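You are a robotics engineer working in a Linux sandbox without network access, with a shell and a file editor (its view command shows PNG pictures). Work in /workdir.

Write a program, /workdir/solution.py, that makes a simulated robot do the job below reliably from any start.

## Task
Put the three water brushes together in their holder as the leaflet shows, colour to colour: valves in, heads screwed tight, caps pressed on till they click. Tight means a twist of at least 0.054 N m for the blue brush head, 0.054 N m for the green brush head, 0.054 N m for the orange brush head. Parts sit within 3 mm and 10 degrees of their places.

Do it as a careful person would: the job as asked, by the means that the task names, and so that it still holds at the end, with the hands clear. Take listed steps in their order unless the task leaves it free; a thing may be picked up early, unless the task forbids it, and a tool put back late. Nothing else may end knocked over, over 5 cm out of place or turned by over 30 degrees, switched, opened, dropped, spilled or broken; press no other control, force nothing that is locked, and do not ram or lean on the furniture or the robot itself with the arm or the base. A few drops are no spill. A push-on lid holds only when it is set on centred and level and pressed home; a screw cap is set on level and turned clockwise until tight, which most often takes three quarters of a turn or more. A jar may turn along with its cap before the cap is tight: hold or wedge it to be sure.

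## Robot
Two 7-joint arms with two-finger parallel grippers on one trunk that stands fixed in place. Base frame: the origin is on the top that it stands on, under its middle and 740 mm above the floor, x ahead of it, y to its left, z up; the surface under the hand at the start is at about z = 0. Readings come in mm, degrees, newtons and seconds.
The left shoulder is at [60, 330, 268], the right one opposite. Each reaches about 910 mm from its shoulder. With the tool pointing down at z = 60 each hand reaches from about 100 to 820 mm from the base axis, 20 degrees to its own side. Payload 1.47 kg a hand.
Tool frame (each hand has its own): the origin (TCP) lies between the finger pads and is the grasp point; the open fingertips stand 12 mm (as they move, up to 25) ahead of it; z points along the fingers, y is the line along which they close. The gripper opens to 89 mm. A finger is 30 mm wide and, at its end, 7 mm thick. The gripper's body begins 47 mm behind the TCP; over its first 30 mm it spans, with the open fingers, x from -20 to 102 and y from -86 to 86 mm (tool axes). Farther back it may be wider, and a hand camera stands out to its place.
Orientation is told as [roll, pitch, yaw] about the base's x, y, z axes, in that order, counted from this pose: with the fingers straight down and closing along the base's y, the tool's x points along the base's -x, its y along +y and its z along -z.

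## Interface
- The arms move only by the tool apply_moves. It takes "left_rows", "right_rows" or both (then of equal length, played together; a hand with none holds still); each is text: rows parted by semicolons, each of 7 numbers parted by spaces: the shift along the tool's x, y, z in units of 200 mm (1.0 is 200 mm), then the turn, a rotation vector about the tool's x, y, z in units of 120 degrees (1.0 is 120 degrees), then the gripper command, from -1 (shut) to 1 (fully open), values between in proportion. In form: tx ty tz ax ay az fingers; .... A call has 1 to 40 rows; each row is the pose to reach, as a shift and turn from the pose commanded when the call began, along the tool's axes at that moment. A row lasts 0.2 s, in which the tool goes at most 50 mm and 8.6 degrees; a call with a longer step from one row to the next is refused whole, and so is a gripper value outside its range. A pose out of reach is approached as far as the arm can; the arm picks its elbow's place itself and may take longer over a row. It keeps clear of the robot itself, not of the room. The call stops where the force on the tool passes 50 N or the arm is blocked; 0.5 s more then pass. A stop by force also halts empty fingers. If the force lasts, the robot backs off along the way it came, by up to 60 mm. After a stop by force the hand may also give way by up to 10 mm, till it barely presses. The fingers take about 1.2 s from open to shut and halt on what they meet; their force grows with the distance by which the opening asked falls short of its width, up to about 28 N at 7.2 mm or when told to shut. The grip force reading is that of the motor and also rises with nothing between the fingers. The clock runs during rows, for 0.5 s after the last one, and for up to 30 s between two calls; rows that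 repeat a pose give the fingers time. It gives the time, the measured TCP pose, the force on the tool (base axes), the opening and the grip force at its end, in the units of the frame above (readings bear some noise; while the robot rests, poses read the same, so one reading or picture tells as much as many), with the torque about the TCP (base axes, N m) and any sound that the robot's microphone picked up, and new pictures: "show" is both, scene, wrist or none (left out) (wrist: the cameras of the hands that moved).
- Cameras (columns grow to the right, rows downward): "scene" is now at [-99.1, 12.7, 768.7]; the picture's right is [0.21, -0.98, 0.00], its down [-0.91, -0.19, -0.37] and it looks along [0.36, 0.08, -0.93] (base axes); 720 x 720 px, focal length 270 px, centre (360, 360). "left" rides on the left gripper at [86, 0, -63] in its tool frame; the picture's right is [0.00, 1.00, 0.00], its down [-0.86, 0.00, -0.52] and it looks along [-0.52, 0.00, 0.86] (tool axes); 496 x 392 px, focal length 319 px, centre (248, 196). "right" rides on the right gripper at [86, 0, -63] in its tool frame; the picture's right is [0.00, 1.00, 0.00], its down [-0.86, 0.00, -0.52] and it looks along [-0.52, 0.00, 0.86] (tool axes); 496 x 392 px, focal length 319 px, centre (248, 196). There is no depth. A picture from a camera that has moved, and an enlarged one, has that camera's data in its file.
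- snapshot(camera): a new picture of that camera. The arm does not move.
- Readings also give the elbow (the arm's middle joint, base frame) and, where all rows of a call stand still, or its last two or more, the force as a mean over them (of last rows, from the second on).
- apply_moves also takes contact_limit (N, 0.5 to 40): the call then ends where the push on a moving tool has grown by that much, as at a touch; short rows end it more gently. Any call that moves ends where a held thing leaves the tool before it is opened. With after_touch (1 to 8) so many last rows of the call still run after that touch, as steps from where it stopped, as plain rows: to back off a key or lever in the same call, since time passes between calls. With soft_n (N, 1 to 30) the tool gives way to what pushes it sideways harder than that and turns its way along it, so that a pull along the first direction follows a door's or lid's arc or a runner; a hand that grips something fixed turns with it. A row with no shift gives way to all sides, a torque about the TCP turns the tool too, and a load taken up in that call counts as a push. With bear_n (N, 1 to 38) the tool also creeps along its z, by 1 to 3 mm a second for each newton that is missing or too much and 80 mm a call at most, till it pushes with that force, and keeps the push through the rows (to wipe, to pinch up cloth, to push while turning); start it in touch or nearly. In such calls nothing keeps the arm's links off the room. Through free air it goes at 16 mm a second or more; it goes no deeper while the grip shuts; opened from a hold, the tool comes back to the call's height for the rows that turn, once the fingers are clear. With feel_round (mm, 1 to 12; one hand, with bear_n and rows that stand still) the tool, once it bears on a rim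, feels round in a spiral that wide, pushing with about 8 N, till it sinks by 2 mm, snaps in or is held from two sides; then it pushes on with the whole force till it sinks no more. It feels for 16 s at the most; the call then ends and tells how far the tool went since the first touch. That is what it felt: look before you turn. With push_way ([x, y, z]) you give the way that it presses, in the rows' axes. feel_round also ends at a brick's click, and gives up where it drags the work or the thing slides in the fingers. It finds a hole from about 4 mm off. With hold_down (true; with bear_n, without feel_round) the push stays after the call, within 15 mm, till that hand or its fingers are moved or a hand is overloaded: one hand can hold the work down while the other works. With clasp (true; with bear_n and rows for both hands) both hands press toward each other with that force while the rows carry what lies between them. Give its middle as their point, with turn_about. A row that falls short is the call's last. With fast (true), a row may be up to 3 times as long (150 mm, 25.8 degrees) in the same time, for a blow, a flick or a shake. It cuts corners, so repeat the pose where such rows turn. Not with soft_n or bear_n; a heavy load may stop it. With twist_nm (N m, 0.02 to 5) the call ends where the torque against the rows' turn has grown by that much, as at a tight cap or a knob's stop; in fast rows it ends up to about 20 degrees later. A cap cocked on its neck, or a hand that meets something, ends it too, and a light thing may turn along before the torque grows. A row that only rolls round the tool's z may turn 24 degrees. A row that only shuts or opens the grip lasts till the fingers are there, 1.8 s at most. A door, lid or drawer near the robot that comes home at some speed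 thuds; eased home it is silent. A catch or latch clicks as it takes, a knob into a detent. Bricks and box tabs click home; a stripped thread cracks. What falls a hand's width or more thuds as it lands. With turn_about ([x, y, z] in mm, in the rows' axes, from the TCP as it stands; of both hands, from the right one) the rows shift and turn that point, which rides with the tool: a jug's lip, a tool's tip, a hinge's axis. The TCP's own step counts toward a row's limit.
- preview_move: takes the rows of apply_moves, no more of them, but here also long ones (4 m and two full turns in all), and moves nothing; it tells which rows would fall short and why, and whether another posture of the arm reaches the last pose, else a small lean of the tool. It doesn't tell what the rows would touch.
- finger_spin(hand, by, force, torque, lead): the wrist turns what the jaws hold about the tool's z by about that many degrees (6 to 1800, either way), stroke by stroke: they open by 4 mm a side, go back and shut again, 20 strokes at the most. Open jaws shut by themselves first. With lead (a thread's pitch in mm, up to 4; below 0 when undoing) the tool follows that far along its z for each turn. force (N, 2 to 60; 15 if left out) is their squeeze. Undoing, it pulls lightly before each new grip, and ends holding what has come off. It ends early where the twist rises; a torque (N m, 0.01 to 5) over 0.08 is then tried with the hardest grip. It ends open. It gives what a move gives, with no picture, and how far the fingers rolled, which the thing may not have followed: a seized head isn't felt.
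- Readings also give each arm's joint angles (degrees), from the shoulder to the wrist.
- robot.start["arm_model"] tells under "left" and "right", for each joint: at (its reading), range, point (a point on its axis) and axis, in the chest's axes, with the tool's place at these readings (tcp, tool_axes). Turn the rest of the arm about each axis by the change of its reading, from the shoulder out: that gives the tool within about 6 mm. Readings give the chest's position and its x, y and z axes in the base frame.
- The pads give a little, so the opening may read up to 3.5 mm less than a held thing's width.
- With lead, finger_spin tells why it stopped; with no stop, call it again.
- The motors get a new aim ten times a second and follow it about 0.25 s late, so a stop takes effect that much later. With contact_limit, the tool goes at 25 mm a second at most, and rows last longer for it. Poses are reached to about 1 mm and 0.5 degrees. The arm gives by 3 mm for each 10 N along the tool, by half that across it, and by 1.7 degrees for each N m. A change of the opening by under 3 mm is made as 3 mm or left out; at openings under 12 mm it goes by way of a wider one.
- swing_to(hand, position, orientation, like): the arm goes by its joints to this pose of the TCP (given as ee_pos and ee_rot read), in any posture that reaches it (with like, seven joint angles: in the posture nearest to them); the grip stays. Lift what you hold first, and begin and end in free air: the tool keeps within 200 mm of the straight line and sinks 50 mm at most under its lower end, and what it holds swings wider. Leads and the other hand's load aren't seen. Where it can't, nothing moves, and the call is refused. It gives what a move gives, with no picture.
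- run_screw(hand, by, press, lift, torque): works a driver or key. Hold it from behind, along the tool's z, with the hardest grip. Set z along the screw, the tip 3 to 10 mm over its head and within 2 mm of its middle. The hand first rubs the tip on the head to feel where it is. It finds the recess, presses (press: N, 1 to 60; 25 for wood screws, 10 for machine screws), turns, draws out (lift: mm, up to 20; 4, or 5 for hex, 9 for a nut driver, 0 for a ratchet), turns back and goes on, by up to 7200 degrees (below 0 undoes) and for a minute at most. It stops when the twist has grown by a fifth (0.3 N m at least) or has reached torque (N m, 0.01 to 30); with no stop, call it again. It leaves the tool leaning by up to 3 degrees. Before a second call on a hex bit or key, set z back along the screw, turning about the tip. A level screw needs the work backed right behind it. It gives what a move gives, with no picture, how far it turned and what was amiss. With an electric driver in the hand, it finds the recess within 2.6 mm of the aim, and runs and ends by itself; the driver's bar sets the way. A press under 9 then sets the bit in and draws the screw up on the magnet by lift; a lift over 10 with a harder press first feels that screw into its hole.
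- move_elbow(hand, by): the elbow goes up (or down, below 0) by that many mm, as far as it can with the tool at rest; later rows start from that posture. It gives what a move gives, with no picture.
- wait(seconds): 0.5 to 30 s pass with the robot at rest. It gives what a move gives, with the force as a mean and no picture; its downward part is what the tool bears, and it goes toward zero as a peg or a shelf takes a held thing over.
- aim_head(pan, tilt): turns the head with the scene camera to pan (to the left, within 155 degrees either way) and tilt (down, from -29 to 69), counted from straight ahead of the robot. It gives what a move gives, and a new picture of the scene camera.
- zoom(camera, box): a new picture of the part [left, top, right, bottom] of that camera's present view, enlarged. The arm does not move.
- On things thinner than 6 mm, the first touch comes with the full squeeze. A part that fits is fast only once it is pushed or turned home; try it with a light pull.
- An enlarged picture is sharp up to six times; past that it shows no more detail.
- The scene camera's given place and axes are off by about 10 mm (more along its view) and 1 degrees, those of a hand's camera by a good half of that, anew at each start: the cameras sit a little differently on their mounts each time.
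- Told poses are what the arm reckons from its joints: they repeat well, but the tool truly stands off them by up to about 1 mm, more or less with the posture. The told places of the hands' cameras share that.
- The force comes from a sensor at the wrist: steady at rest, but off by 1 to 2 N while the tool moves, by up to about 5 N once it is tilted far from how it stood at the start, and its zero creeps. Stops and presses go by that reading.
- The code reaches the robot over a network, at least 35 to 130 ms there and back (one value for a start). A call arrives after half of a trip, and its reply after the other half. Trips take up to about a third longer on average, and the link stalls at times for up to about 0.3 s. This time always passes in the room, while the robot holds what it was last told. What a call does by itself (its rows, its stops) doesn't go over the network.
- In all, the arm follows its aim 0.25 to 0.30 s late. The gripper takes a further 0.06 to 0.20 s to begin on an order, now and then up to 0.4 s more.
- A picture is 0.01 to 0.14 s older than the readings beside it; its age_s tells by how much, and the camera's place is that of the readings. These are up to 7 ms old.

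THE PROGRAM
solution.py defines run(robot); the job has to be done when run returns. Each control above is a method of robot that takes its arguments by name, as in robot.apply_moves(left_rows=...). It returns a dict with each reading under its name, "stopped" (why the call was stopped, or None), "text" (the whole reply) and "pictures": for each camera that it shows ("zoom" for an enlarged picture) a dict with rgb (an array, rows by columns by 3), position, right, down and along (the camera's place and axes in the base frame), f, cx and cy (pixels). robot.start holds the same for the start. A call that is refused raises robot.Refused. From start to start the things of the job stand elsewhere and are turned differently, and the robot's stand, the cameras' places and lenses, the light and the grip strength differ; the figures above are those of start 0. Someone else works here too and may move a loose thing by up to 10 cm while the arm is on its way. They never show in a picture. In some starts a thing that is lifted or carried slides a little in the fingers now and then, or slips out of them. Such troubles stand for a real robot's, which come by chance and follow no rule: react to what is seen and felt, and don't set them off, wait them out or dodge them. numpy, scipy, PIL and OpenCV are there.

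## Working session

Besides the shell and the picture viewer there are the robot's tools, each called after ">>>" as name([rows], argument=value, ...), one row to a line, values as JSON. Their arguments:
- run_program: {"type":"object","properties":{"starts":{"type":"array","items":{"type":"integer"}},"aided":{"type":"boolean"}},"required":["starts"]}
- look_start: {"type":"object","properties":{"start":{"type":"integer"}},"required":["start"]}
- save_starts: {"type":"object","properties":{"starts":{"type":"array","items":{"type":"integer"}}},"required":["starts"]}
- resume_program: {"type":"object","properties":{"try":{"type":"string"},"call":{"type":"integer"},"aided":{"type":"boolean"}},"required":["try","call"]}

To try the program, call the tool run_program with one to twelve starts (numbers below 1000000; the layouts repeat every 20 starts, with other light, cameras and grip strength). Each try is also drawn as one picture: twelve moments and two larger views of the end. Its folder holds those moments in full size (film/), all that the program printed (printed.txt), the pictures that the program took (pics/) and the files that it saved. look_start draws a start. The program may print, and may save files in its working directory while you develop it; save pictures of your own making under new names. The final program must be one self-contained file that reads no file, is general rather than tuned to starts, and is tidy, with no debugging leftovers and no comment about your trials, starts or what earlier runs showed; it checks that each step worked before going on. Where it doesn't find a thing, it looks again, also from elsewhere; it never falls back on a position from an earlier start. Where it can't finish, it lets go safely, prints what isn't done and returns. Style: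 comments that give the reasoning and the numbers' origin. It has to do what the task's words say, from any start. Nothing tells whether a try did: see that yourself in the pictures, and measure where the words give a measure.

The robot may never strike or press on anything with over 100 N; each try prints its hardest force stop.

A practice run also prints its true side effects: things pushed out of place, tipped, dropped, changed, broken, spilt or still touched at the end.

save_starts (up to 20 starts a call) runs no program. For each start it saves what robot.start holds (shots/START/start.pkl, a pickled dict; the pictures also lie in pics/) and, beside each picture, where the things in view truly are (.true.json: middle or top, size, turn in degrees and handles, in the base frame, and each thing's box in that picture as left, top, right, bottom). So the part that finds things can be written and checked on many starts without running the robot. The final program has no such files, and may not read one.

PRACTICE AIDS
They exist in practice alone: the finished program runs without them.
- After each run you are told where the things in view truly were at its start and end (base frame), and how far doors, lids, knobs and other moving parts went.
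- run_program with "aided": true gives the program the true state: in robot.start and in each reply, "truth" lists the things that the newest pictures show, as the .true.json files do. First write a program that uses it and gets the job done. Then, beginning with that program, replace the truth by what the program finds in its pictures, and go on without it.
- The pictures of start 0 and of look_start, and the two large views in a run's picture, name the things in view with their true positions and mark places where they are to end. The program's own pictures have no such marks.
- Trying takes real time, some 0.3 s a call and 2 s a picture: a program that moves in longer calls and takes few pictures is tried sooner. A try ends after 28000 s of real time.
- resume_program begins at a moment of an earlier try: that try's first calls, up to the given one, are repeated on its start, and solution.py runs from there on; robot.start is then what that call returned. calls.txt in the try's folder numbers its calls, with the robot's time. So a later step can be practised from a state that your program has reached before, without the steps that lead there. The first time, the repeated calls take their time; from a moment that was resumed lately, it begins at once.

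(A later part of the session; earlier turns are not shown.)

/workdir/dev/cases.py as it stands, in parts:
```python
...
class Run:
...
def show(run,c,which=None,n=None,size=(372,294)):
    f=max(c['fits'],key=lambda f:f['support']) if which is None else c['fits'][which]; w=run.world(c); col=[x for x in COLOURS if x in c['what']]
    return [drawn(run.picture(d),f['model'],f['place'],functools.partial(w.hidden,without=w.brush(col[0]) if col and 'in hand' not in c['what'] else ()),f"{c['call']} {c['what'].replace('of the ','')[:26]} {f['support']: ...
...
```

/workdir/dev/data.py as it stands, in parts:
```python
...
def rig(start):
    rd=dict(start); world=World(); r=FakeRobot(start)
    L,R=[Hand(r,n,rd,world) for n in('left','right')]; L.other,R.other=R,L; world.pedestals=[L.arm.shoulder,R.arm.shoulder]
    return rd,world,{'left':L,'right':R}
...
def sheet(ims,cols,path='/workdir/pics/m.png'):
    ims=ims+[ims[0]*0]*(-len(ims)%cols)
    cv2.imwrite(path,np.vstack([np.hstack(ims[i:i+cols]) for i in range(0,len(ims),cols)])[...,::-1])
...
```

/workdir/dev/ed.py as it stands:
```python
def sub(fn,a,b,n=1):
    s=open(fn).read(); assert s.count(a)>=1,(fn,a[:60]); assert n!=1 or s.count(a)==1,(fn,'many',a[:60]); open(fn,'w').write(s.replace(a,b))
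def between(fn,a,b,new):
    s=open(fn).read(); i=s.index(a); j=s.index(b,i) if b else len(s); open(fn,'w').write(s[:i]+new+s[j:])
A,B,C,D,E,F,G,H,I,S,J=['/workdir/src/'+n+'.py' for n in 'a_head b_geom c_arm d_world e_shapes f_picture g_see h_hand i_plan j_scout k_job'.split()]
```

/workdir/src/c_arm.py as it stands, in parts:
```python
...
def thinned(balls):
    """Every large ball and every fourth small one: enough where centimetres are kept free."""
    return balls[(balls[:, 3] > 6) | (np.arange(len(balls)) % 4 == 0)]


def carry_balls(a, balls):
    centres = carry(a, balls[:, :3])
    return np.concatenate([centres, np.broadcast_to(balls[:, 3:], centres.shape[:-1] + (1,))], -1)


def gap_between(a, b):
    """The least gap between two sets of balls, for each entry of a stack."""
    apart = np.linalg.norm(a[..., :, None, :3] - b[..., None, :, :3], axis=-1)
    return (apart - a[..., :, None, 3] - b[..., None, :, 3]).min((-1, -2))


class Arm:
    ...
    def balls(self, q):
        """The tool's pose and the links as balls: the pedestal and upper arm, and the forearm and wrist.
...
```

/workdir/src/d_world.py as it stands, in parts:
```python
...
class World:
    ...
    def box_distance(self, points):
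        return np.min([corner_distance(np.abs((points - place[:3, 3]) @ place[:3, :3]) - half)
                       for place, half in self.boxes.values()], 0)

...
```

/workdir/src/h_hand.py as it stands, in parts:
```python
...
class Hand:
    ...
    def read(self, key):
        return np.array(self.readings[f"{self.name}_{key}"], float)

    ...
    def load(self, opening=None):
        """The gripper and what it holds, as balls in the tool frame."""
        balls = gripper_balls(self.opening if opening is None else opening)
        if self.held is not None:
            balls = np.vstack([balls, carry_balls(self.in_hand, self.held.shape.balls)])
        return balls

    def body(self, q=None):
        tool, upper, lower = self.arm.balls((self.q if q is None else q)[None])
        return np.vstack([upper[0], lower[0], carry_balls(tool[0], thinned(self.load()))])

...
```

>>> run_program(starts=[3,4,0,5], aided=true)

```text
start 3: the program ran to its end; ended at 936 s after 545 calls; force stops 0; side effects: orange head is still touched; picture: runs/016_start3/film.png
truly, at the start (base frame, mm): blue brush barrel middle [246.0, 353.0, 8.0], turned -105.0 degrees; flow valve middle [125.0, -71.0, 9.0], turned 113.0 degrees; green brush barrel middle [446.0, 338.0, 8.0], turned -101.0 degrees; flow valve middle [441.0, -99.0, 9.0], turned 78.0 degrees; orange brush barrel middle [285.0, 279.0, 8.0], turned -119.0 degrees; flow valve middle [177.0, 71.0, 9.0], turned -27.0 degrees; blue brush head middle [217.0, -36.0, 8.0], turned 18.0 degrees; blue brush cap middle [265.0, -194.0, 10.0], turned 47.0 degrees; green brush head middle [198.0, 4.0, 8.0], turned -60.0 degrees; green brush cap middle [410.0, 68.0, 10.0], turned 15.0 degrees; orange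 brush head middle [449.0, 20.0, 8.0], turned -177.0 degrees; orange brush cap middle [294.0, 235.0, 10.0], turned 35.0 degrees; water brush leaflet middle [610.0, 68.0, 133.0], turned -84.0 degrees; peg board middle [335.0, -86.0, 11.0], turned -89.0 degrees; palette disc middle [385.0, -378.0, 18.0], turned -90.0 degrees
truly, at the end (base frame, mm): blue brush barrel middle [365.0, 198.0, 56.0], turned -180.0 degrees; flow valve middle [366.0, 198.0, 104.0], turned 120.0 degrees; green brush barrel middle [365.0, 140.0, 56.0], turned -180.0 degrees; flow valve middle [365.0, 83.0, 104.0], turned 174.0 degrees; orange brush barrel middle [365.0, 83.0, 56.0], turned -90.0 degrees; flow valve middle [366.0, 140.0, 104.0], turned 33.0 degrees; blue brush head middle [217.0, -36.0, 8.0], turned 18.0 degrees; blue brush cap middle [265.0, -194.0, 10.0], turned 47.0 degrees; green brush head middle [198.0, 4.0, 8.0], turned -60.0 degrees; green brush cap middle [410.0, 68.0, 10.0], turned 15.0 degrees; orange brush head middle [292.0, 340.0, 467.0], turned -90.0 degrees; orange brush cap middle [294.0, 235.0, 10.0], turned 35.0 degrees
Setback: there is no free place for the orange head
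Setback: there is no free place for the orange head
Not done: orange head, green head, blue head, orange cap, green cap, blue cap
cpu 223 MB 375

start 4: the program ran to its end; ended at 905 s after 478 calls; force stops 0; side effects: none; picture: runs/016_start4/film.png
truly, at the start (base frame, mm): blue brush barrel middle [254.0, 288.0, 8.0], turned -96.0 degrees; flow valve middle [375.0, 169.0, 9.0], turned 107.0 degrees; green brush barrel middle [267.0, 372.0, 8.0], turned -127.0 degrees; flow valve middle [192.0, 206.0, 9.0], turned 65.0 degrees; orange brush barrel middle [294.0, 224.0, 8.0], turned -118.0 degrees; flow valve middle [472.0, -113.0, 9.0], turned -147.0 degrees; blue brush head middle [445.0, -192.0, 8.0], turned -106.0 degrees; blue brush cap middle [175.0, 109.0, 10.0], turned 161.0 degrees; green brush head middle [165.0, 7.0, 8.0], turned 68.0 degrees; green brush cap middle [165.0, -194.0, 10.0], turned -89.0 degrees; orange brush head middle [403.0, 14.0, 8.0], turned 13.0 degrees; orange brush cap middle [215.0, 27.0, 10.0], turned -179.0 degrees; water brush leaflet middle [572.0, 166.0, 133.0], turned -94.0 degrees; peg board middle [295.0, -125.0, 11.0], turned -90.0 degrees
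truly, at the end (base frame, mm): blue brush barrel middle [315.0, 148.0, 56.0], turned 179.0 degrees; flow valve middle [315.0, 32.0, 104.0], turned -8.0 degrees; green brush barrel middle [315.0, 90.0, 56.0], turned -89.0 degrees; flow valve middle [315.0, 148.0, 104.0], turned 94.0 degrees; orange brush barrel middle [315.0, 32.0, 56.0], turned -5.0 degrees; flow valve middle [315.0, 90.0, 104.0], turned -57.0 degrees; blue brush head middle [445.0, -192.0, 8.0], turned -106.0 degrees; blue brush cap middle [175.0, 109.0, 10.0], turned 161.0 degrees; green brush head middle [165.0, 7.0, 8.0], turned 68.0 degrees; green brush cap middle [165.0, -194.0, 10.0], turned -89.0 degrees; orange brush head middle [315.0, 32.0, 120.0], turned -134.0 degrees; orange brush cap middle [215.0, 27.0, 10.0], turned -179.0 degrees
Setback: the fingers met something on their way to the blue barrel
Traceback (most recent call last):
numpy._core._exceptions._UFuncOutputCastingError: Cannot cast ufunc 'multiply' output from dtype('float64') to dtype('bool') with casting rule 'same_kind'
cpu 194 MB 374

start 0: the program ran to its end; ended at 206 s after 76 calls; force stops 0; side effects: orange barrel is still touched; picture: runs/016_start0/film.png
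truly, at the start (base frame, mm): blue brush barrel middle [120.0, 201.0, 8.0], turned -74.0 degrees; flow valve middle [326.0, 46.0, 9.0], turned -53.0 degrees; blue brush head middle [143.0, -76.0, 8.0], turned -44.0 degrees; green brush head middle [187.0, -188.0, 22.0], turned -111.0 degrees; green brush cap middle [167.0, 4.0, 10.0], turned -167.0 degrees; orange brush head middle [382.0, -213.0, 8.0], turned -158.0 degrees; orange brush cap middle [161.0, 123.0, 10.0], turned -146.0 degrees; water brush leaflet middle [498.0, 149.0, 133.0], turned -83.0 degrees; peg board middle [245.0, -122.0, 11.0], turned -91.0 degrees
truly, at the end (base frame, mm): blue brush barrel middle [120.0, 201.0, 8.0], turned -74.0 degrees; flow valve middle [79.0, -19.0, 9.0], turned 126.0 degrees; green brush barrel middle [263.0, 361.0, 8.0], turned -78.0 degrees; flow valve middle [326.0, 46.0, 9.0], turned -53.0 degrees; orange brush barrel middle [319.0, -340.0, 459.0], turned 90.0 degrees; flow valve middle [61.0, -76.0, 9.0], turned -156.0 degrees; blue brush head middle [143.0, -76.0, 8.0], turned -44.0 degrees; blue brush cap middle [212.0, 137.0, 10.0], turned 36.0 degrees; green brush head middle [187.0, -188.0, 22.0], turned -111.0 degrees; green brush cap middle [167.0, 4.0, 10.0], turned -167.0 degrees; orange brush head middle [382.0, -213.0, 8.0], turned -158.0 degrees; orange brush cap middle [161.0, 123.0, 10.0], turned -146.0 degrees
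Setback: there is no free place for the orange barrel
Setback: there is no free place for the orange barrel
Not done: orange barrel, green barrel, blue barrel, valve of the orange brush, valve of the green brush, valve of the blue brush, orange head, green head, blue head, orange cap, green cap, blue cap
cpu 110 MB 374

start 5: the program ran to its end; ended at 507 s after 237 calls; force stops 0; side effects: orange head is still touched; picture: runs/016_start5/film.png
truly, at the start (base frame, mm): blue brush barrel middle [358.0, 343.0, 8.0], turned -93.0 degrees; flow valve middle [230.0, 343.0, 9.0], turned -148.0 degrees; green brush barrel middle [443.0, 431.0, 8.0], turned -75.0 degrees; flow valve middle [329.0, 100.0, 9.0], turned 161.0 degrees; orange brush barrel middle [358.0, 298.0, 8.0], turned -88.0 degrees; blue brush head middle [208.0, -54.0, 8.0], turned -154.0 degrees; blue brush cap middle [299.0, 213.0, 10.0], turned 92.0 degrees; green brush head middle [380.0, -53.0, 22.0], turned -51.0 degrees; green brush cap middle [469.0, -182.0, 10.0], turned 4.0 degrees; orange brush head middle [442.0, -172.0, 8.0], turned 161.0 degrees; orange brush cap middle [226.0, 67.0, 10.0], turned -166.0 degrees; peg board middle [345.0, -114.0, 11.0], turned -89.0 degrees; water brush leaflet middle [604.0, 30.0, 133.0], turned -91.0 degrees; palette disc middle [385.0, -378.0, 18.0], turned -90.0 degrees
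truly, at the end (base frame, mm): blue brush barrel middle [358.0, 343.0, 8.0], turned -93.0 degrees; flow valve middle [230.0, 343.0, 9.0], turned -148.0 degrees; green brush barrel middle [443.0, 431.0, 8.0], turned -75.0 degrees; flow valve middle [329.0, 100.0, 9.0], turned 161.0 degrees; orange brush barrel middle [358.0, 298.0, 8.0], turned -88.0 degrees; flow valve middle [131.0, -87.0, 9.0], turned 6.0 degrees; blue brush head middle [208.0, -54.0, 8.0], turned -154.0 degrees; blue brush cap middle [299.0, 213.0, 10.0], turned 92.0 degrees; green brush head middle [380.0, -53.0, 22.0], turned -51.0 degrees; green brush cap middle [478.0, -184.0, 10.0], turned -17.0 degrees; orange brush head middle [293.0, -339.0, 467.0], turned 109.0 degrees; orange brush cap middle [226.0, 67.0, 10.0], turned -166.0 degrees
Setback: there is no free place for the orange head
Setback: there is no free place for the orange head
Not done: orange barrel, green barrel, blue barrel, valve of the orange brush, valve of the green brush, valve of the blue brush, orange head, green head, blue head, orange cap, green cap, blue cap
cpu 168 MB 374
```

```bash
cd /workdir; cat > dev/v.sh <<'E'
#!/bin/bash
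# v.sh RUNGLOB : notes only, compact
for d in /workdir/runs/$1; do echo "== $(basename $d)"; grep -v '^  #' $d/log.txt | sed 's/ of the//; s/ brush//; s/support=/s=/; s/moved=/m=/; s/turned=/t=/; s/, /,/g' | uniq | cut -c1-${2:-150}; done
E
chmod +x dev/v.sh; dev/v.sh 016_start3; dev/v.sh 016_start4 | tail -22
```

```text
== 016_start3
* look orange barrel s=[0.63] m=[4.56,0.43,1.69] t=[0.21,-0.86,-0.67]
* stack orange barrel by=right s=0.95 m=[2.11,-1.02,1.88] t=[-0.0,-0.07,0.07]
* stack orange barrel by=right s=0.92 m=[-0.03,0.23,-0.13] t=[-0.01,-0.02,-0.08]
* stack orange barrel by=left s=0.91 m=[-2.42,1.48,-1.53] t=[0.02,0.01,0.01]
* in hand orange barrel n=2 s=0.75 m=[5.09,0.21,-0.18] t=[0.13,-0.83,-0.23]
* stack orange barrel by=right s=0.96 m=[-0.11,-0.05,-0.22] t=[-0.01,-0.05,0.02]
* stack orange barrel by=left s=0.89 m=[-2.08,1.87,-0.99] t=[0.02,0.01,-0.03]
* in hand orange barrel n=2 s=0.77 m=[0.01,-0.21,-0.12] t=[0.16,0.07,-0.11]
* peck orange barrel offset=[0.0,0.0] height=-0.21 heard=
* seated orange barrel height=-2.25 s=0.64 off=[-0.25,-0.1] tilt=0.1
Done: orange barrel
* look green barrel s=[0.8] m=[-1.52,0.16,0.14] t=[-0.01,-0.2,-0.79]
* stack green barrel by=left s=0.63 m=[-0.71,0.08,-0.23] t=[-0.1,0.0,0.0]
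* stack green barrel by=left s=0.81 m=[0.1,-0.01,-0.06] t=[0.03,0.0,0.03]
* stack green barrel by=right s=0.98 m=[2.52,-1.08,1.65] t=[0.0,0.01,-0.1]
* in hand green barrel n=2 s=0.84 m=[-1.13,-1.0,-0.53] t=[-0.37,-0.31,0.05]
* stack green barrel by=left s=0.45 m=[0.12,-0.05,0.29] t=[-0.03,0.01,-0.01]
* stack green barrel by=right s=0.99 m=[2.38,-1.0,1.3] t=[0.01,0.0,-0.11]
* in hand green barrel n=2 s=0.83 m=[-0.25,-0.03,0.35] t=[0.17,-0.2,-0.05]
* peck green barrel offset=[0.0,0.0] height=0.1 heard=
* seated green barrel height=-1.55 s=0.73 off=[-0.1,-0.03] tilt=0.42
Done: green barrel
* look blue barrel s=[0.79] m=[-2.02,0.01,-0.0] t=[0.02,0.23,-0.73]
* stack blue barrel by=left s=0.97 m=[-0.81,-0.16,-0.27] t=[-0.01,0.01,0.03]
* stack blue barrel by=left s=0.71 m=[0.28,0.09,-0.16] t=[-0.03,-0.0,0.01]
* stack blue barrel by=right s=0.97 m=[2.62,-0.85,1.14] t=[0.0,0.02,-0.09]
* in hand blue barrel n=2 s=0.77 m=[-1.51,-0.96,-0.39] t=[-0.31,-0.08,0.15]
* stack blue barrel by=left s=0.78 m=[-0.17,0.02,0.17] t=[-0.03,0.01,-0.07]
* stack blue barrel by=right s=0.98 m=[2.65,-0.83,1.11] t=[0.0,0.02,-0.05]
* in hand blue barrel n=2 s=0.76 m=[-0.2,-0.26,0.2] t=[0.14,0.13,0.05]
* peck blue barrel offset=[0.0,0.0] height=-0.81 heard=
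* seated blue barrel height=-1.27 s=0.88 off=[-0.22,-0.42] tilt=0.52
Done: blue barrel
* look valve orange s=[0.72] m=[1.08,0.93,-1.62] t=[0.74,1.42,-0.0]
Setback: the valve orange cannot be set in as it is held
Setback: the robot refused swing_to: it found no way there; nothing moved
* look valve orange s=[0.7] m=[1.41,-0.36,-1.6] t=[0.65,2.16,0.0]
* stack valve orange by=left s=0.62 m=[-0.78,0.89,-3.85] t=[-0.16,0.15,-1.74]
* stack valve orange by=left s=0.67 m=[-0.06,0.34,0.32] t=[-0.01,0.02,-0.08]
* stack valve orange by=right s=0.86 m=[2.96,-1.77,3.51] t=[0.31,0.02,4.43]
* in hand valve orange n=2 s=0.49 m=[1.4,0.2,-0.79] t=[0.24,-1.21,0.0]
* stack valve orange by=left s=0.67 m=[-0.3,0.15,0.34] t=[-0.01,0.04,-0.09]
* stack valve orange by=right s=0.85 m=[2.89,-2.04,3.13] t=[0.32,0.01,4.99]
* in hand valve orange n=2 s=0.57 m=[0.43,0.64,-0.13] t=[0.35,-0.06,-0.0]
* peck valve orange offset=[0.0,0.0] height=1.83 heard=
* seated valve orange height=-0.67 s=0.88 off=[0.58,0.11] tilt=0.14
Done: valve orange
* look valve green s=[0.72] m=[1.13,-0.45,-1.69] t=[1.61,0.33,-0.0]
* stack valve green by=left s=0.82 m=[-0.05,0.79,-1.46] t=[0.03,0.41,-3.06]
* stack valve green by=left s=0.72 m=[-0.01,0.08,-0.13] t=[0.02,-0.01,-0.12]
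* stack valve green by=right s=0.93 m=[3.73,-0.23,0.98] t=[0.18,-0.52,-5.71]
* in hand valve green n=2 s=0.74 m=[1.01,-0.26,0.28] t=[-0.22,-0.53,0.0]
* stack valve green by=left s=0.7 m=[-0.1,-0.01,-0.19] t=[0.01,-0.0,-0.19]
* stack valve green by=right s=0.91 m=[3.69,-0.34,1.18] t=[0.2,-0.55,-5.51]
* in hand valve green n=2 s=0.78 m=[-0.1,0.24,-0.14] t=[-0.1,0.31,0.0]
* peck valve green offset=[0.0,0.0] height=1.33 heard=
* seated valve green height=-0.74 s=0.91 off=[0.51,0.07] tilt=0.19
Done: valve green
* look valve blue s=[0.63] m=[-1.47,-1.08,-1.65] t=[-0.9,0.84,0.0]
* stack valve blue by=left s=0.83 m=[-0.17,0.35,-1.46] t=[0.2,0.82,-3.89]
* stack valve blue by=left s=0.74 m=[-0.05,0.0,-0.19] t=[0.01,-0.0,-0.16]
* stack valve blue by=right s=0.88 m=[4.63,0.7,1.33] t=[-0.35,-0.62,1.44]
* in hand valve blue n=2 s=0.73 m=[-0.21,-0.01,-0.32] t=[0.09,0.82,0.0]
* stack valve blue by=left s=0.68 m=[0.01,0.15,-0.02] t=[0.01,0.0,-0.15]
* stack valve blue by=right s=0.89 m=[4.52,0.48,1.32] t=[-0.27,-0.58,-0.93]
* in hand valve blue n=2 s=0.81 m=[0.08,-0.09,0.17] t=[0.0,0.28,0.0]
* peck valve blue offset=[0.0,0.0] height=1.46 heard=
* seated valve blue height=-0.72 s=0.81 off=[0.33,0.05] tilt=0.35
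Done: valve blue
* look orange head s=[0.8] m=[-1.85,-1.6,1.0] t=[0.06,0.47,-0.0]
* stack orange head by=left s=0.65 m=[0.22,1.25,-0.53] t=[-0.41,0.88,3.12]
* stack orange head by=left s=0.67 m=[-0.05,-0.0,0.09] t=[-0.01,0.01,0.11]
* stack orange head by=right s=0.7 m=[1.79,-2.11,1.26] t=[0.48,0.59,0.35]
* in hand orange head n=2 s=0.61 m=[-0.94,0.38,-1.27] t=[0.19,0.3,0.02]
* stack orange head by=left s=0.63 m=[0.23,0.22,-0.29] t=[0.03,-0.03,0.18]
* stack orange head by=right s=0.51 m=[1.47,-2.04,0.18] t=[0.16,-0.1,-0.71]
* in hand orange head n=2 s=0.57 m=[-0.13,-0.31,0.21] t=[0.25,0.53,0.02]
* peck orange head offset=[0.0,0.0] height=12.22 heard=
* stack orange head by=left s=0.65 m=[-0.05,0.06,-0.29] t=[0.01,0.01,0.2]
* stack orange head by=right s=0.63 m=[1.44,-2.45,0.91] t=[0.42,0.24,-0.48]
* in hand orange head n=2 s=0.63 m=[-0.51,0.55,-0.2] t=[-0.02,0.97,-0.01]
* peck orange head offset=[1.0,0.0] height=12.26 heard=
* stack orange head by=left s=0.67 m=[-0.21,-0.03,-0.14] t=[0.01,-0.01,0.26]
* stack orange head by=right s=0.67 m=[1.03,-2.16,0.91] t=[-0.45,0.04,-0.36]
* in hand orange head n=2 s=0.56 m=[0.28,0.07,0.03] t=[0.28,-1.13,0.01]
* peck orange head offset=[-1.0,0.0] height=12.72 heard=
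* stack orange head by=left s=0.72 m=[0.05,0.05,0.04] t=[0.02,-0.03,0.09]
* stack orange head by=right s=0.68 m=[1.66,-1.71,1.18] t=[-0.53,-0.04,-1.17]
* in hand orange head n=2 s=0.59 m=[-0.23,-0.2,-0.08] t=[-0.09,-0.39,-0.01]
* peck orange head offset=[2.0,0.0] height=21.16 heard=
* stack orange head by=left s=0.7 m=[-0.0,0.09,-0.22] t=[0.03,-0.04,0.09]
* stack orange head by=right s=0.73 m=[1.65,-1.88,1.27] t=[-0.23,-0.34,-1.34]
* in hand orange head n=2 s=0.62 m=[0.16,-0.08,-0.28] t=[-0.14,0.03,0.01]
* peck orange head offset=[-2.0,0.0] height=21.11 heard=
* stack orange head by=left s=0.7 m=[0.1,0.09,0.11] t=[0.02,-0.04,0.15]
* stack orange head by=right s=0.68 m=[1.07,-2.25,0.84] t=[-0.49,-0.11,-0.61]
* in hand orange head n=2 s=0.59 m=[-0.66,0.16,0.6] t=[0.2,1.61,-0.03]
* peck orange head offset=[0.0,1.0] height=12.98 heard=
* stack orange head by=left s=0.61 m=[-0.23,-0.12,0.1] t=[0.03,-0.06,0.1]
* stack orange head by=right s=0.71 m=[1.69,-1.9,0.89] t=[-0.41,-0.29,-1.51]
* in hand orange head n=2 s=0.61 m=[0.8,-0.0,-0.26] t=[0.03,-1.56,0.02]
* peck orange head offset=[0.0,-1.0] height=21.35 heard=
* stack orange head by=left s=0.64 m=[0.02,0.06,-0.03] t=[0.04,-0.08,0.08]
* stack orange head by=right s=0.64 m=[1.53,-1.81,1.36] t=[-0.6,-0.11,-1.42]
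* in hand orange head n=2 s=0.58 m=[-0.29,-0.18,-0.3] t=[-0.07,-0.01,-0.01]
* peck orange head offset=[3.0,0.0] height=21.28 heard=
* stack orange head by=left s=0.65 m=[0.03,0.07,-0.05] t=[0.03,-0.06,0.02]
* stack orange head by=right s=0.69 m=[1.76,-1.82,1.35] t=[-0.76,0.12,-1.17]
* in hand orange head n=2 s=0.62 m=[0.24,0.13,-0.1] t=[-0.07,-0.16,0.02]
* peck orange head offset=[-3.0,0.0] height=21.08 heard=
Setback: the orange head does not go in
Setback: there is no free place for the orange head
Not done: orange head,green head,blue head,orange cap,green cap,blue cap
cpu 223 MB 375
    if self.is_tight(hand,head):
       ~~~~~~~~~~~~~^^^^^^^^^^^^
  File "solution.py",line 1766,in is_tight
    note("twist",twist=twist,tight=tight)
    ~~~~^^^^^^^^^^^^^^^^^^^^^^^^^^^^^^^^^^^
  File "solution.py",line 1884,in note
    print('*',what,' '.join(f'{k}={f(v)}' for k,v in kw.items()))
                   ~~~~~~~~^^^^^^^^^^^^^^^^^^^^^^^^^^^^^^^^^^^^^
  File "solution.py",line 1884,in <genexpr>
    print('*',what,' '.join(f'{k}={f(v)}' for k,v in kw.items()))
                                   ~^^^
  File "solution.py",line 1883,in <lambda>
    f=lambda v: np.round(v,2).tolist() if not isinstance(v,(str,type(None))) else v
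                ~~~~~~~~^^^^^
    return _wrapfunc(a,'round',decimals=decimals,out=out)
    return _wrapit(obj,method,*args,**kwds)
    result = getattr(arr,method)(*args,**kwds)
numpy._core._exceptions._UFuncOutputCastingError: Cannot cast ufunc 'multiply' output from dtype('float64') to dtype('bool') with casting rule 'same_k
cpu 194 MB 374
```

```bash
cd /workdir; export OMP_NUM_THREADS=1; cat > /tmp/a.py <<'E'
exec(open('/workdir/dev/cases.py').read().split("if __name__")[0])
run=Run('016_start3'); ims=[]
seen=collections.Counter()
for c in run.cases:
    seen[c['what']]+=1; k=seen[c['what']]
    if (c['what'],k) in (('look orange barrel',1),('in hand orange head',2),('stack orange head',4),('stack orange head',5),('in hand valve of the orange brush',2),('seated orange barrel',1)): ims+=show(run,c,size=(496,392))
sheet(ims[:9],3); print(len(ims))
E
python /tmp/a.py; grep -B2 -A3 REFUSED runs/016_*/log.txt | cut -c1-250 | head -24
```

```text
9
runs/016_start3/log.txt-  #264 t494 swing_ r [212.3, -298.5, 473.6] [22.4, -14.2, -80.4] F [-0.1, 0.7, -0.1] Tz -0.04 w 88.8 q [24, -39, 8, 109, 164, -93, 105] {'like': [96.2, -64.7, -3.8, 120.4, -36.6, 130.5, -30.3]}  
runs/016_start3/log.txt-  #265 t501 swing_ r [376.3, -64.5, 577.0] [-84.0, -33.3, 122.0] F [0.0, 0.9, -0.2] Tz -0.11 w 88.8 q [24, -40, 6, 118, -156, -18, -76] {'like': [65.7, -38.6, 1.5, 127.9, 101.6, -32.1, 23.8]}  
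runs/016_start3/log.txt:  #266 swing_to REFUSED it found no way there; nothing moved
runs/016_start3/log.txt-  #267 t503 swing_ r [268.4, 59.2, 612.1] [-145.9, -87.8, -160.9] F [0.7, 0.6, -0.9] Tz 0.02 w 88.8 q [42, -40, 5, 126, -106, -8, -72] {'like': [44.4, -39.9, 3.7, 125.5, -107.1, -6.2, -71.5]}  
runs/016_start3/log.txt-  #268 t505 swing_ r [201.6, 106.0, 597.4] [82.5, -35.7, -24.3] F [-0.2, 1.0, -0.1] Tz -0.06 w 88.8 q [65, -39, 1, 133, -58, 5, -67] {'like': [65.3, -39.2, 0.9, 132.6, -58.4, 5.5, -66.9]}  
runs/016_start3/log.txt-  #269 t507 swing_ r [107.7, 129.9, 490.5] [61.0, 16.5, -16.9] F [0.2, 0.9, -0.6] Tz 0.02 w 88.8 q [86, -39, -2, 140, -10, 17, -62] {'like': [85.9, -38.6, -1.6, 139.7, -9.5, 17.0, -62.1]}  
runs/016_start3/log.txt:  #270 swing_to REFUSED it found no way there; nothing moved
runs/016_start3/log.txt-  #271 t508 swing_ r [27.3, 121.1, 427.0] [40.9, 38.2, -23.1] F [0.3, 0.8, 0.3] Tz 0.06 w 88.8 q [97, -38, -3, 143, 14, 22, -60] {'like': [96.6, -38.3, -3.2, 143.2, 14.7, 22.8, -59.7]}  
runs/016_start3/log.txt:  #272 swing_to REFUSED it found no way there; nothing moved
runs/016_start3/log.txt-Setback: the robot refused swing_to: it found no way there; nothing moved
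runs/016_start3/log.txt-  #273 t513 apply_ r [27.3, 121.5, 487.2] [40.5, 38.0, -23.4] F [0.6, 0.9, -0.3] Tz 0.09 w 88.8 q [95, -38, -2, 133, 13, 33, -57]   
runs/016_start3/log.txt-  #274 t516 swing_ r [310.1, -46.8, 467.5] [7.3, 26.0, -104.1] F [0.1, 0.6, 0.3] Tz -0.02 w 88.8 q [47, -36, -1, 119, 6, 71, -29] {'like': [46.4, -36.1, -1.2, 119.0, 6.3, 71.1, -29.6]}  
```

View /workdir/pics/m.png

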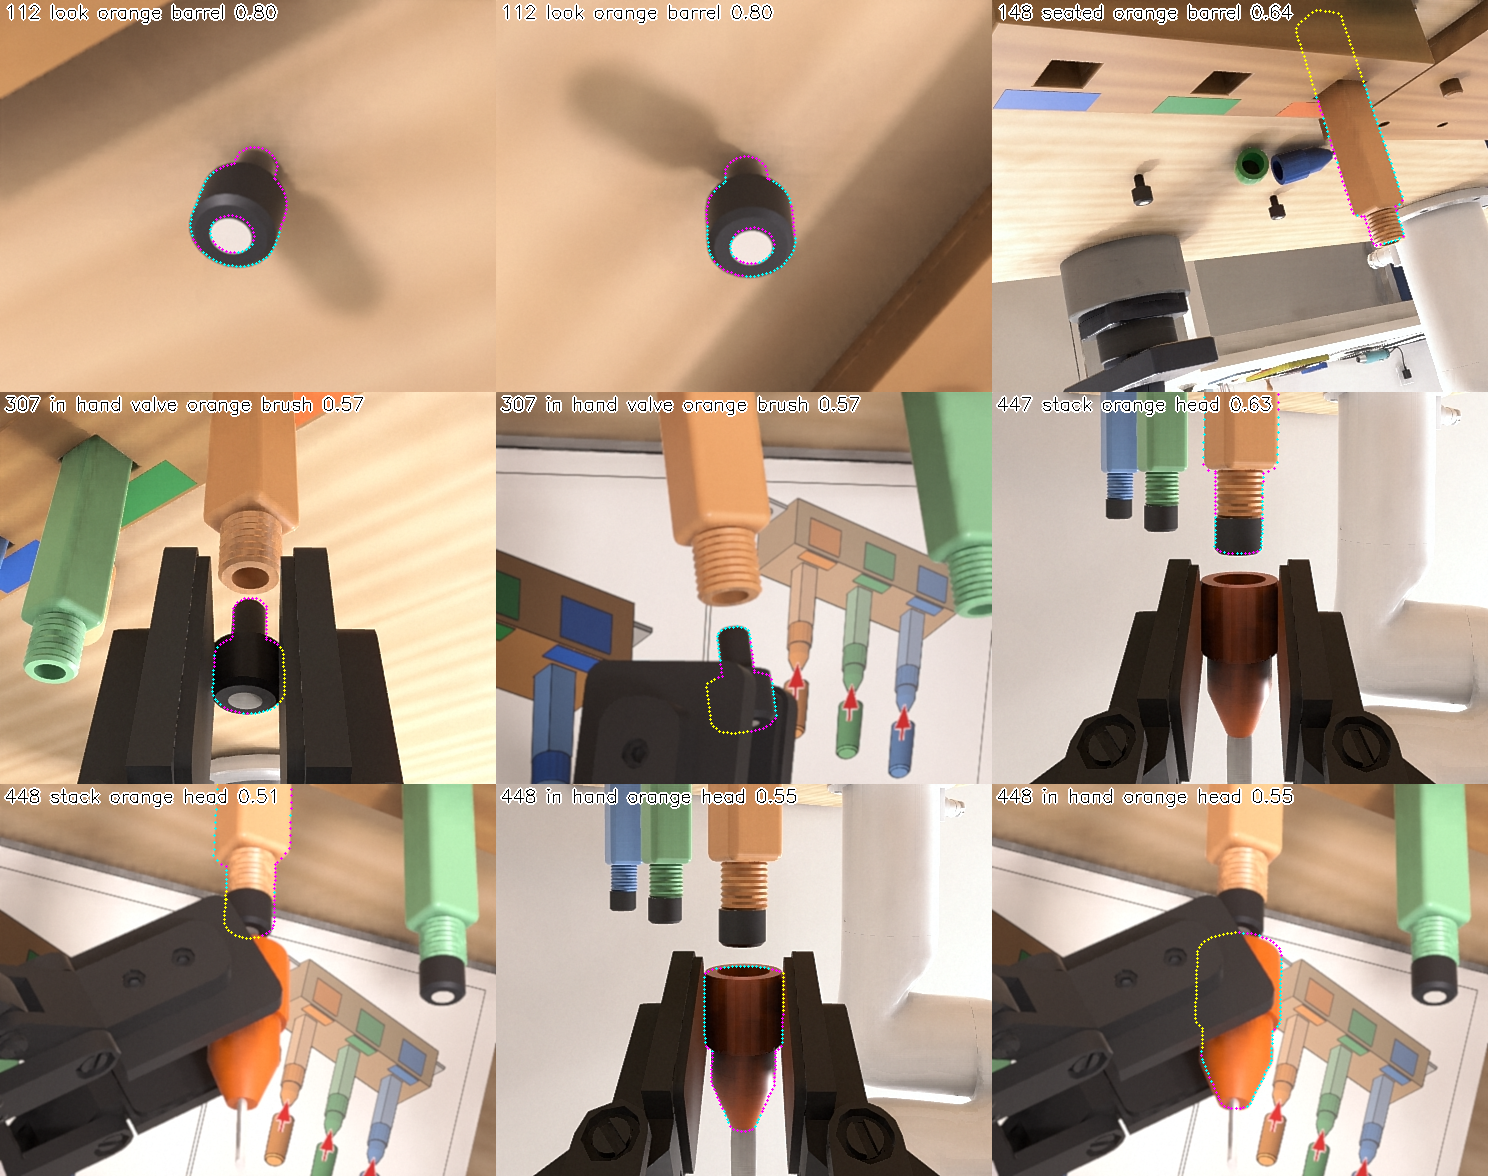

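```bash
cd /workdir; export OMP_NUM_THREADS=1; sed -i "s/f=lambda v: np.round(v,2).tolist() if not isinstance(v,(str,type(None))) else v/f=lambda v: np.round(v,2).tolist() if not isinstance(v,(str,bool,type(None))) else v/" dev/harness.py
cat > dev/post.py <<'E'
# postures asked vs reached, with model gaps
exec(open('/workdir/dev/data.py').read())
import sys
for d in sorted(glob.glob('/workdir/runs/'+sys.argv[1])):
    f=open(d+'/calls.pkl','rb'); C=[]
    while True:
        try: C.append(pickle.load(f))
        except Exception: break
    rd,world,H=rig(C[0][2]); errs=[]
    def gaps(h,q):
        b=h.body(q); o=h.other.body(); t,up,lo=h.arm.balls(q[None]); g=carry_balls(t,thinned(h.load()))
        m=world.box_distance(b[:,:3])-b[:,3]
        return dict(other=round(float(gap_between(b,o))),mast=(round(m.min()),int(m.argmin())),g_up=round(gap_between(g,up)[0]),lo_up=round(gap_between(lo[:,-6:],up)[0]),g_lo=round(gap_between(g[:,g[0,:,3]<40],lo[:,:10])[0]))
    for i,(n,k,r) in enumerate(C):
        if n=='swing_to':
            h=H[k['hand']]; like=np.array(k['like'])
            if isinstance(r,str): print(d[-12:],i,'refused',h.name,like.round(),np.round(k['position']),gaps(h,np.radians(like)))
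            else:
                q=np.array(r[h.name+'_joint angles']); e=np.abs(q-like); errs.append(e.max())
                if e[[1,3,5]].max()>8 or e.max()>30: print(d[-12:],i,'other posture',h.name,like.round(),q.round(),gaps(h,np.radians(like)))
        if isinstance(r,dict):
            rd.update(r)
            if 'out of reach' in r['text']: h=H[k.get('hand') or ('left' if 'left_rows' in k else 'right')]; print(d[-12:],i,'short',[l for l in r['text'].split('\n') if 'out of reach' in l][0][-90:],np.degrees(h.q).round(),gaps(h,h.q))
    print(d[-12:],len(errs),np.percentile(errs,[50,90,99]).round(1))
E
python dev/post.py '016*'; python - <<'E'
import pickle
c=pickle.load(open('/workdir/runs/016_start3/calls.pkl','rb')); print(c[2]['arm_model']['right']['range'])
E
sed -n 255,264p runs/016_start3/log.txt | cut -c1-200; dev/v.sh 016_start0; dev/v.sh 016_start5;  dev/v.sh 016_start4 | grep -v '^\* stack\|^ ' | cut -c1-120
```

```text
s/016_start0 34 [0.6 2.3 3.1]
s/016_start3 264 other posture right [ 96. -65.  -4. 120. -37. 130. -30.] [ 24. -39.   8. 109. 164. -93. 105.] {'other': 445, 'mast': (181, 66), 'g_up': 123, 'lo_up': 220, 'g_lo': 75}
s/016_start3 265 other posture right [ 66. -39.   1. 128. 102. -32.  24.] [  24.  -40.    6.  118. -156.  -18.  -76.] {'other': 306, 'mast': (95, 25), 'g_up': 281, 'lo_up': 200, 'g_lo': 173}
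s/016_start3 266 refused right [107. -38.  -5. 147.  39.  29. -58.] [-68.  89. 376.] {'other': 118, 'mast': (-79, 58), 'g_up': 274, 'lo_up': 150, 'g_lo': 201}
s/016_start3 270 refused right [107. -38.  -5. 147.  39.  29. -58.] [-68.  89. 376.] {'other': 118, 'mast': (-79, 58), 'g_up': 274, 'lo_up': 150, 'g_lo': 201}
s/016_start3 272 refused right [107. -38.  -5. 147.  39.  29. -58.] [-68.  89. 376.] {'other': 118, 'mast': (-79, 58), 'g_up': 274, 'lo_up': 150, 'g_lo': 201}
s/016_start3 142 [  1.    4.4 138.1]
s/016_start4 218 short  far as the arm can: row 2 (row 2: the arm is stretched; short by 12.0 mm and 0.0 degrees) [  45.   83.   41.   31.   13.   97. -113.] {'other': 96, 'mast': (132, 14), 'g_up': 326, 'lo_up': 204, 'g_lo': 143}
s/016_start4 219 short s far as the arm can: row 4 (row 4: the arm is stretched; short by 4.0 mm and 0.0 degrees) [  49.   89.   44.   20.    9.  102. -112.] {'other': 100, 'mast': (117, 14), 'g_up': 310, 'lo_up': 194, 'g_lo': 135}
s/016_start4 220 short s far as the arm can: row 7 (row 7: the arm is stretched; short by 4.0 mm and 0.0 degrees) [  46.   89.   50.   22.    4.  100. -112.] {'other': 105, 'mast': (129, 14), 'g_up': 315, 'lo_up': 197, 'g_lo': 138}
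s/016_start4 221 short  far as the arm can: row 1 (row 1: the arm is stretched; short by 11.0 mm and 0.0 degrees) [  47.   89.   50.   21.    3.  101. -112.] {'other': 105, 'mast': (126, 14), 'g_up': 313, 'lo_up': 196, 'g_lo': 137}
s/016_start4 132 [0.9 2.8 6.5]
s/016_start5 87 other posture right [ 88. -66.  -8. 108. -33. 123. -27.] [ 34. -60.  -7. 112. -10. 105. -65.] {'other': 476, 'mast': (216, 0), 'g_up': 185, 'lo_up': 235, 'g_lo': 89}
s/016_start5 104 [ 1.1  5.6 18.4]
[[-175.0, 175.0], [-116.0, 118.0], [-175.0, 175.0], [-3.0, 181.0], [-175.0, 175.0], [-95.0, 178.0], [-175.0, 175.0]]
* in hand blue barrel n=2 support=0.76 moved=[-0.2, -0.26, 0.2] turned=[0.14, 0.13, 0.05]
  #226 t419 apply_ l [364.7, 219.3, 111.4] [0.1, -44.9, -90.4] F [-1.7, -1.5, -0.8] Tz 0.16 w 15.2 q [-5, -10, 0, 156, 57, 57, 42]   
  #227 t420 apply_ l [365.6, 219.4, 112.2] [0.9, -45.3, -91.0] F [-1.8, -1.3, -1.1] Tz 0.17 w 15.2 q [-6, -10, 0, 156, 58, 57, 41]   
  #228 t421 apply_ l [365.8, 219.6, 111.5] [0.1, -44.9, -90.4] F [-2.0, -1.5, -0.7] Tz 0.19 w 15.2 q [-5, -10, 0, 156, 57, 57, 42]   
  #229 t422 apply_ l [364.6, 219.5, 112.3] [0.2, -45.4, -90.0] F [-1.7, -1.2, -0.6] Tz 0.16 w 15.2 q [-6, -11, 0, 156, 58, 57, 42]   
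  #230 t428 apply_ l [364.9, 219.0, 76.0] [0.1, -45.1, -90.2] F [-1.6, -1.6, -0.6] Tz 0.15 w 14.8 q [-5, -3, 0, 156, 62, 53, 35] {'contact_limit': 4.5}  
* peck blue barrel offset=[0.0, 0.0] height=-0.81 heard=
  #231 t430 apply_ l [365.2, 219.0, 76.0] [0.1, -45.1, -90.7] F [-1.7, -1.4, -0.5] Tz 0.16 w 24.8 q [-5, -3, 0, 156, 62, 53, 35]   
  #232 t431 apply_ l [364.2, 258.6, 115.3] [0.2, -45.1, -90.1] F [-1.5, -0.9, -0.7] Tz 0.14 w 24.8 q [-10, -10, -4, 155, 51, 61, 40]   
  #233 t434 swing_ r [434.8, -116.1, 357.3] [13.5, 3.8, -98.8] F [0.3, 0.6, 0.2] Tz -0.02 w 88.8 q [35, -19, -2, 119, -7, 68, -46] {'like': [35.2, -19.5, -2.1, 119.1, -7.5, 67.9, -45.5]}  
== 016_start0
Setback: there is no clear way for the arm
* look orange barrel s=[0.85] m=[-0.33,-2.01,-0.33] t=[-0.1,0.44,0.3]
Setback: there is no free place for the orange barrel
Not done: orange barrel,green barrel,blue barrel,valve orange,valve of the green brush,valve of the blue brush,orange head,green head,blue head,orange
cpu 110 MB 374
== 016_start5
* drag orange head stroke=[4.68,-39.73,0.0]
* look orange head s=[0.83] m=[0.46,-0.27,-0.18] t=[-0.28,-0.13,-0.0]
* drag orange head stroke=[27.99,30.21,0.0]
* look orange head s=[0.85] m=[-0.93,0.79,0.22] t=[0.87,2.17,0.0]
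* drag orange head stroke=[13.03,28.39,0.0]
* look orange head s=[0.87] m=[0.47,0.46,0.07] t=[1.18,-0.26,0.0]
* look orange head s=[0.83] m=[-1.07,-0.09,-0.3] t=[0.04,0.19,0.0]
Setback: there is no free place for the orange head
Not done: orange barrel,green barrel,blue barrel,valve orange,valve of the green brush,valve of the blue brush,orange head,green head,blue head,orange
cpu 168 MB 374
== 016_start4
* look orange barrel s=[0.68] m=[-1.44,0.27,-0.53] t=[0.07,-0.16,0.08]
* in hand orange barrel n=2 s=0.66 m=[0.68,0.43,-1.61] t=[-0.04,0.78,-0.12]
* in hand orange barrel n=2 s=0.71 m=[-0.2,0.33,-0.51] t=[0.09,-0.32,-0.07]
* peck orange barrel offset=[0.0,0.0] height=-0.98 heard=
* seated orange barrel height=-1.88 s=0.65 off=[0.12,-0.15] tilt=0.26
Done: orange barrel
* look green barrel s=[0.87] m=[0.58,1.17,-0.45] t=[-0.03,-0.07,-0.34]
* in hand green barrel n=2 s=0.84 m=[0.45,0.09,0.99] t=[0.52,-0.04,0.07]
* in hand green barrel n=2 s=0.82 m=[-0.18,0.07,0.12] t=[0.13,-0.11,0.05]
* peck green barrel offset=[0.0,0.0] height=30.01 heard=
* in hand green barrel n=2 s=0.8 m=[0.26,-0.02,0.11] t=[-0.03,0.09,0.02]
* peck green barrel offset=[1.5,0.0] height=30.54 heard=
* in hand green barrel n=2 s=0.81 m=[-0.05,-0.18,-0.23] t=[-0.12,-0.01,-0.04]
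* peck green barrel offset=[-1.5,0.0] height=-0.54 heard=
* seated green barrel height=-1.08 s=0.7 off=[-0.09,-0.17] tilt=0.4
Done: green barrel
* look blue barrel s=[0.95] m=[-0.13,1.18,-1.71] t=[0.15,0.16,-0.05]
Setback: the fingers met something on their way to the blue barrel
* look blue barrel s=[0.83] m=[-2.08,0.17,0.04] t=[0.03,0.19,0.13]
* in hand blue barrel n=2 s=0.81 m=[-1.62,0.63,-1.88] t=[-0.09,0.3,0.08]
* in hand blue barrel n=2 s=0.82 m=[-0.22,-0.19,-0.42] t=[-0.16,-0.02,0.09]
* peck blue barrel offset=[0.0,0.0] height=-0.69 heard=
* seated blue barrel height=-1.26 s=0.88 off=[-0.14,0.0] tilt=0.53
Done: blue barrel
* look valve orange s=[0.66] m=[-0.8,-0.2,-1.99] t=[0.45,-1.65,-0.0]
* in hand valve orange n=2 s=0.72 m=[-0.95,-1.34,-0.18] t=[-0.91,2.47,0.01]
* in hand valve orange n=2 s=0.79 m=[0.18,0.47,0.38] t=[0.1,0.81,0.01]
* peck valve orange offset=[0.0,0.0] height=1.99 heard=
* seated valve orange height=-0.54 s=0.82 off=[0.18,0.03] tilt=0.15
Done: valve orange
* look valve green s=[0.62] m=[-0.14,-3.36,-1.93] t=[-1.5,0.04,0.0]
* in hand valve green n=2 s=0.75 m=[-1.46,-0.78,0.56] t=[-0.32,2.84,0.01]
* in hand valve green n=2 s=0.84 m=[-0.26,-0.11,-0.27] t=[0.17,0.53,0.01]
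* peck valve green offset=[0.0,0.0] height=2.61 heard=
* seated valve green height=-0.72 s=0.77 off=[0.07,0.0] tilt=0.22
Done: valve green
* look valve blue s=[0.69] m=[0.04,-0.47,-1.67] t=[-1.19,0.66,-0.0]
* in hand valve blue n=2 s=0.77 m=[-0.46,-0.53,-0.39] t=[-0.53,3.26,0.0]
* in hand valve blue n=2 s=0.76 m=[-0.21,-0.19,-0.11] t=[0.2,0.73,0.0]
* peck valve blue offset=[0.0,0.0] height=1.01 heard=
* seated valve blue height=-0.55 s=0.71 off=[0.3,-0.26] tilt=0.08
Done: valve blue
* look orange head s=[0.84] m=[0.63,-0.37,-0.81] t=[-0.64,0.05,0.0]
* in hand orange head n=2 s=0.69 m=[1.53,0.31,1.73] t=[-0.55,0.02,0.0]
* in hand orange head n=2 s=0.61 m=[-0.11,0.16,0.26] t=[-0.5,0.07,0.01]
* peck orange head offset=[0.0,0.0] height=4.7 heard=
* seated orange head height=3.47 s=0.74 off=[0.47,0.19] tilt=0.2
* spun rolled=1060.0 z=-3.12
Traceback (most recent call last):
numpy._core._exceptions._UFuncOutputCastingError: Cannot cast ufunc 'multiply' output from dtype('float64') to dtype('bo
cpu 194 MB 374
```

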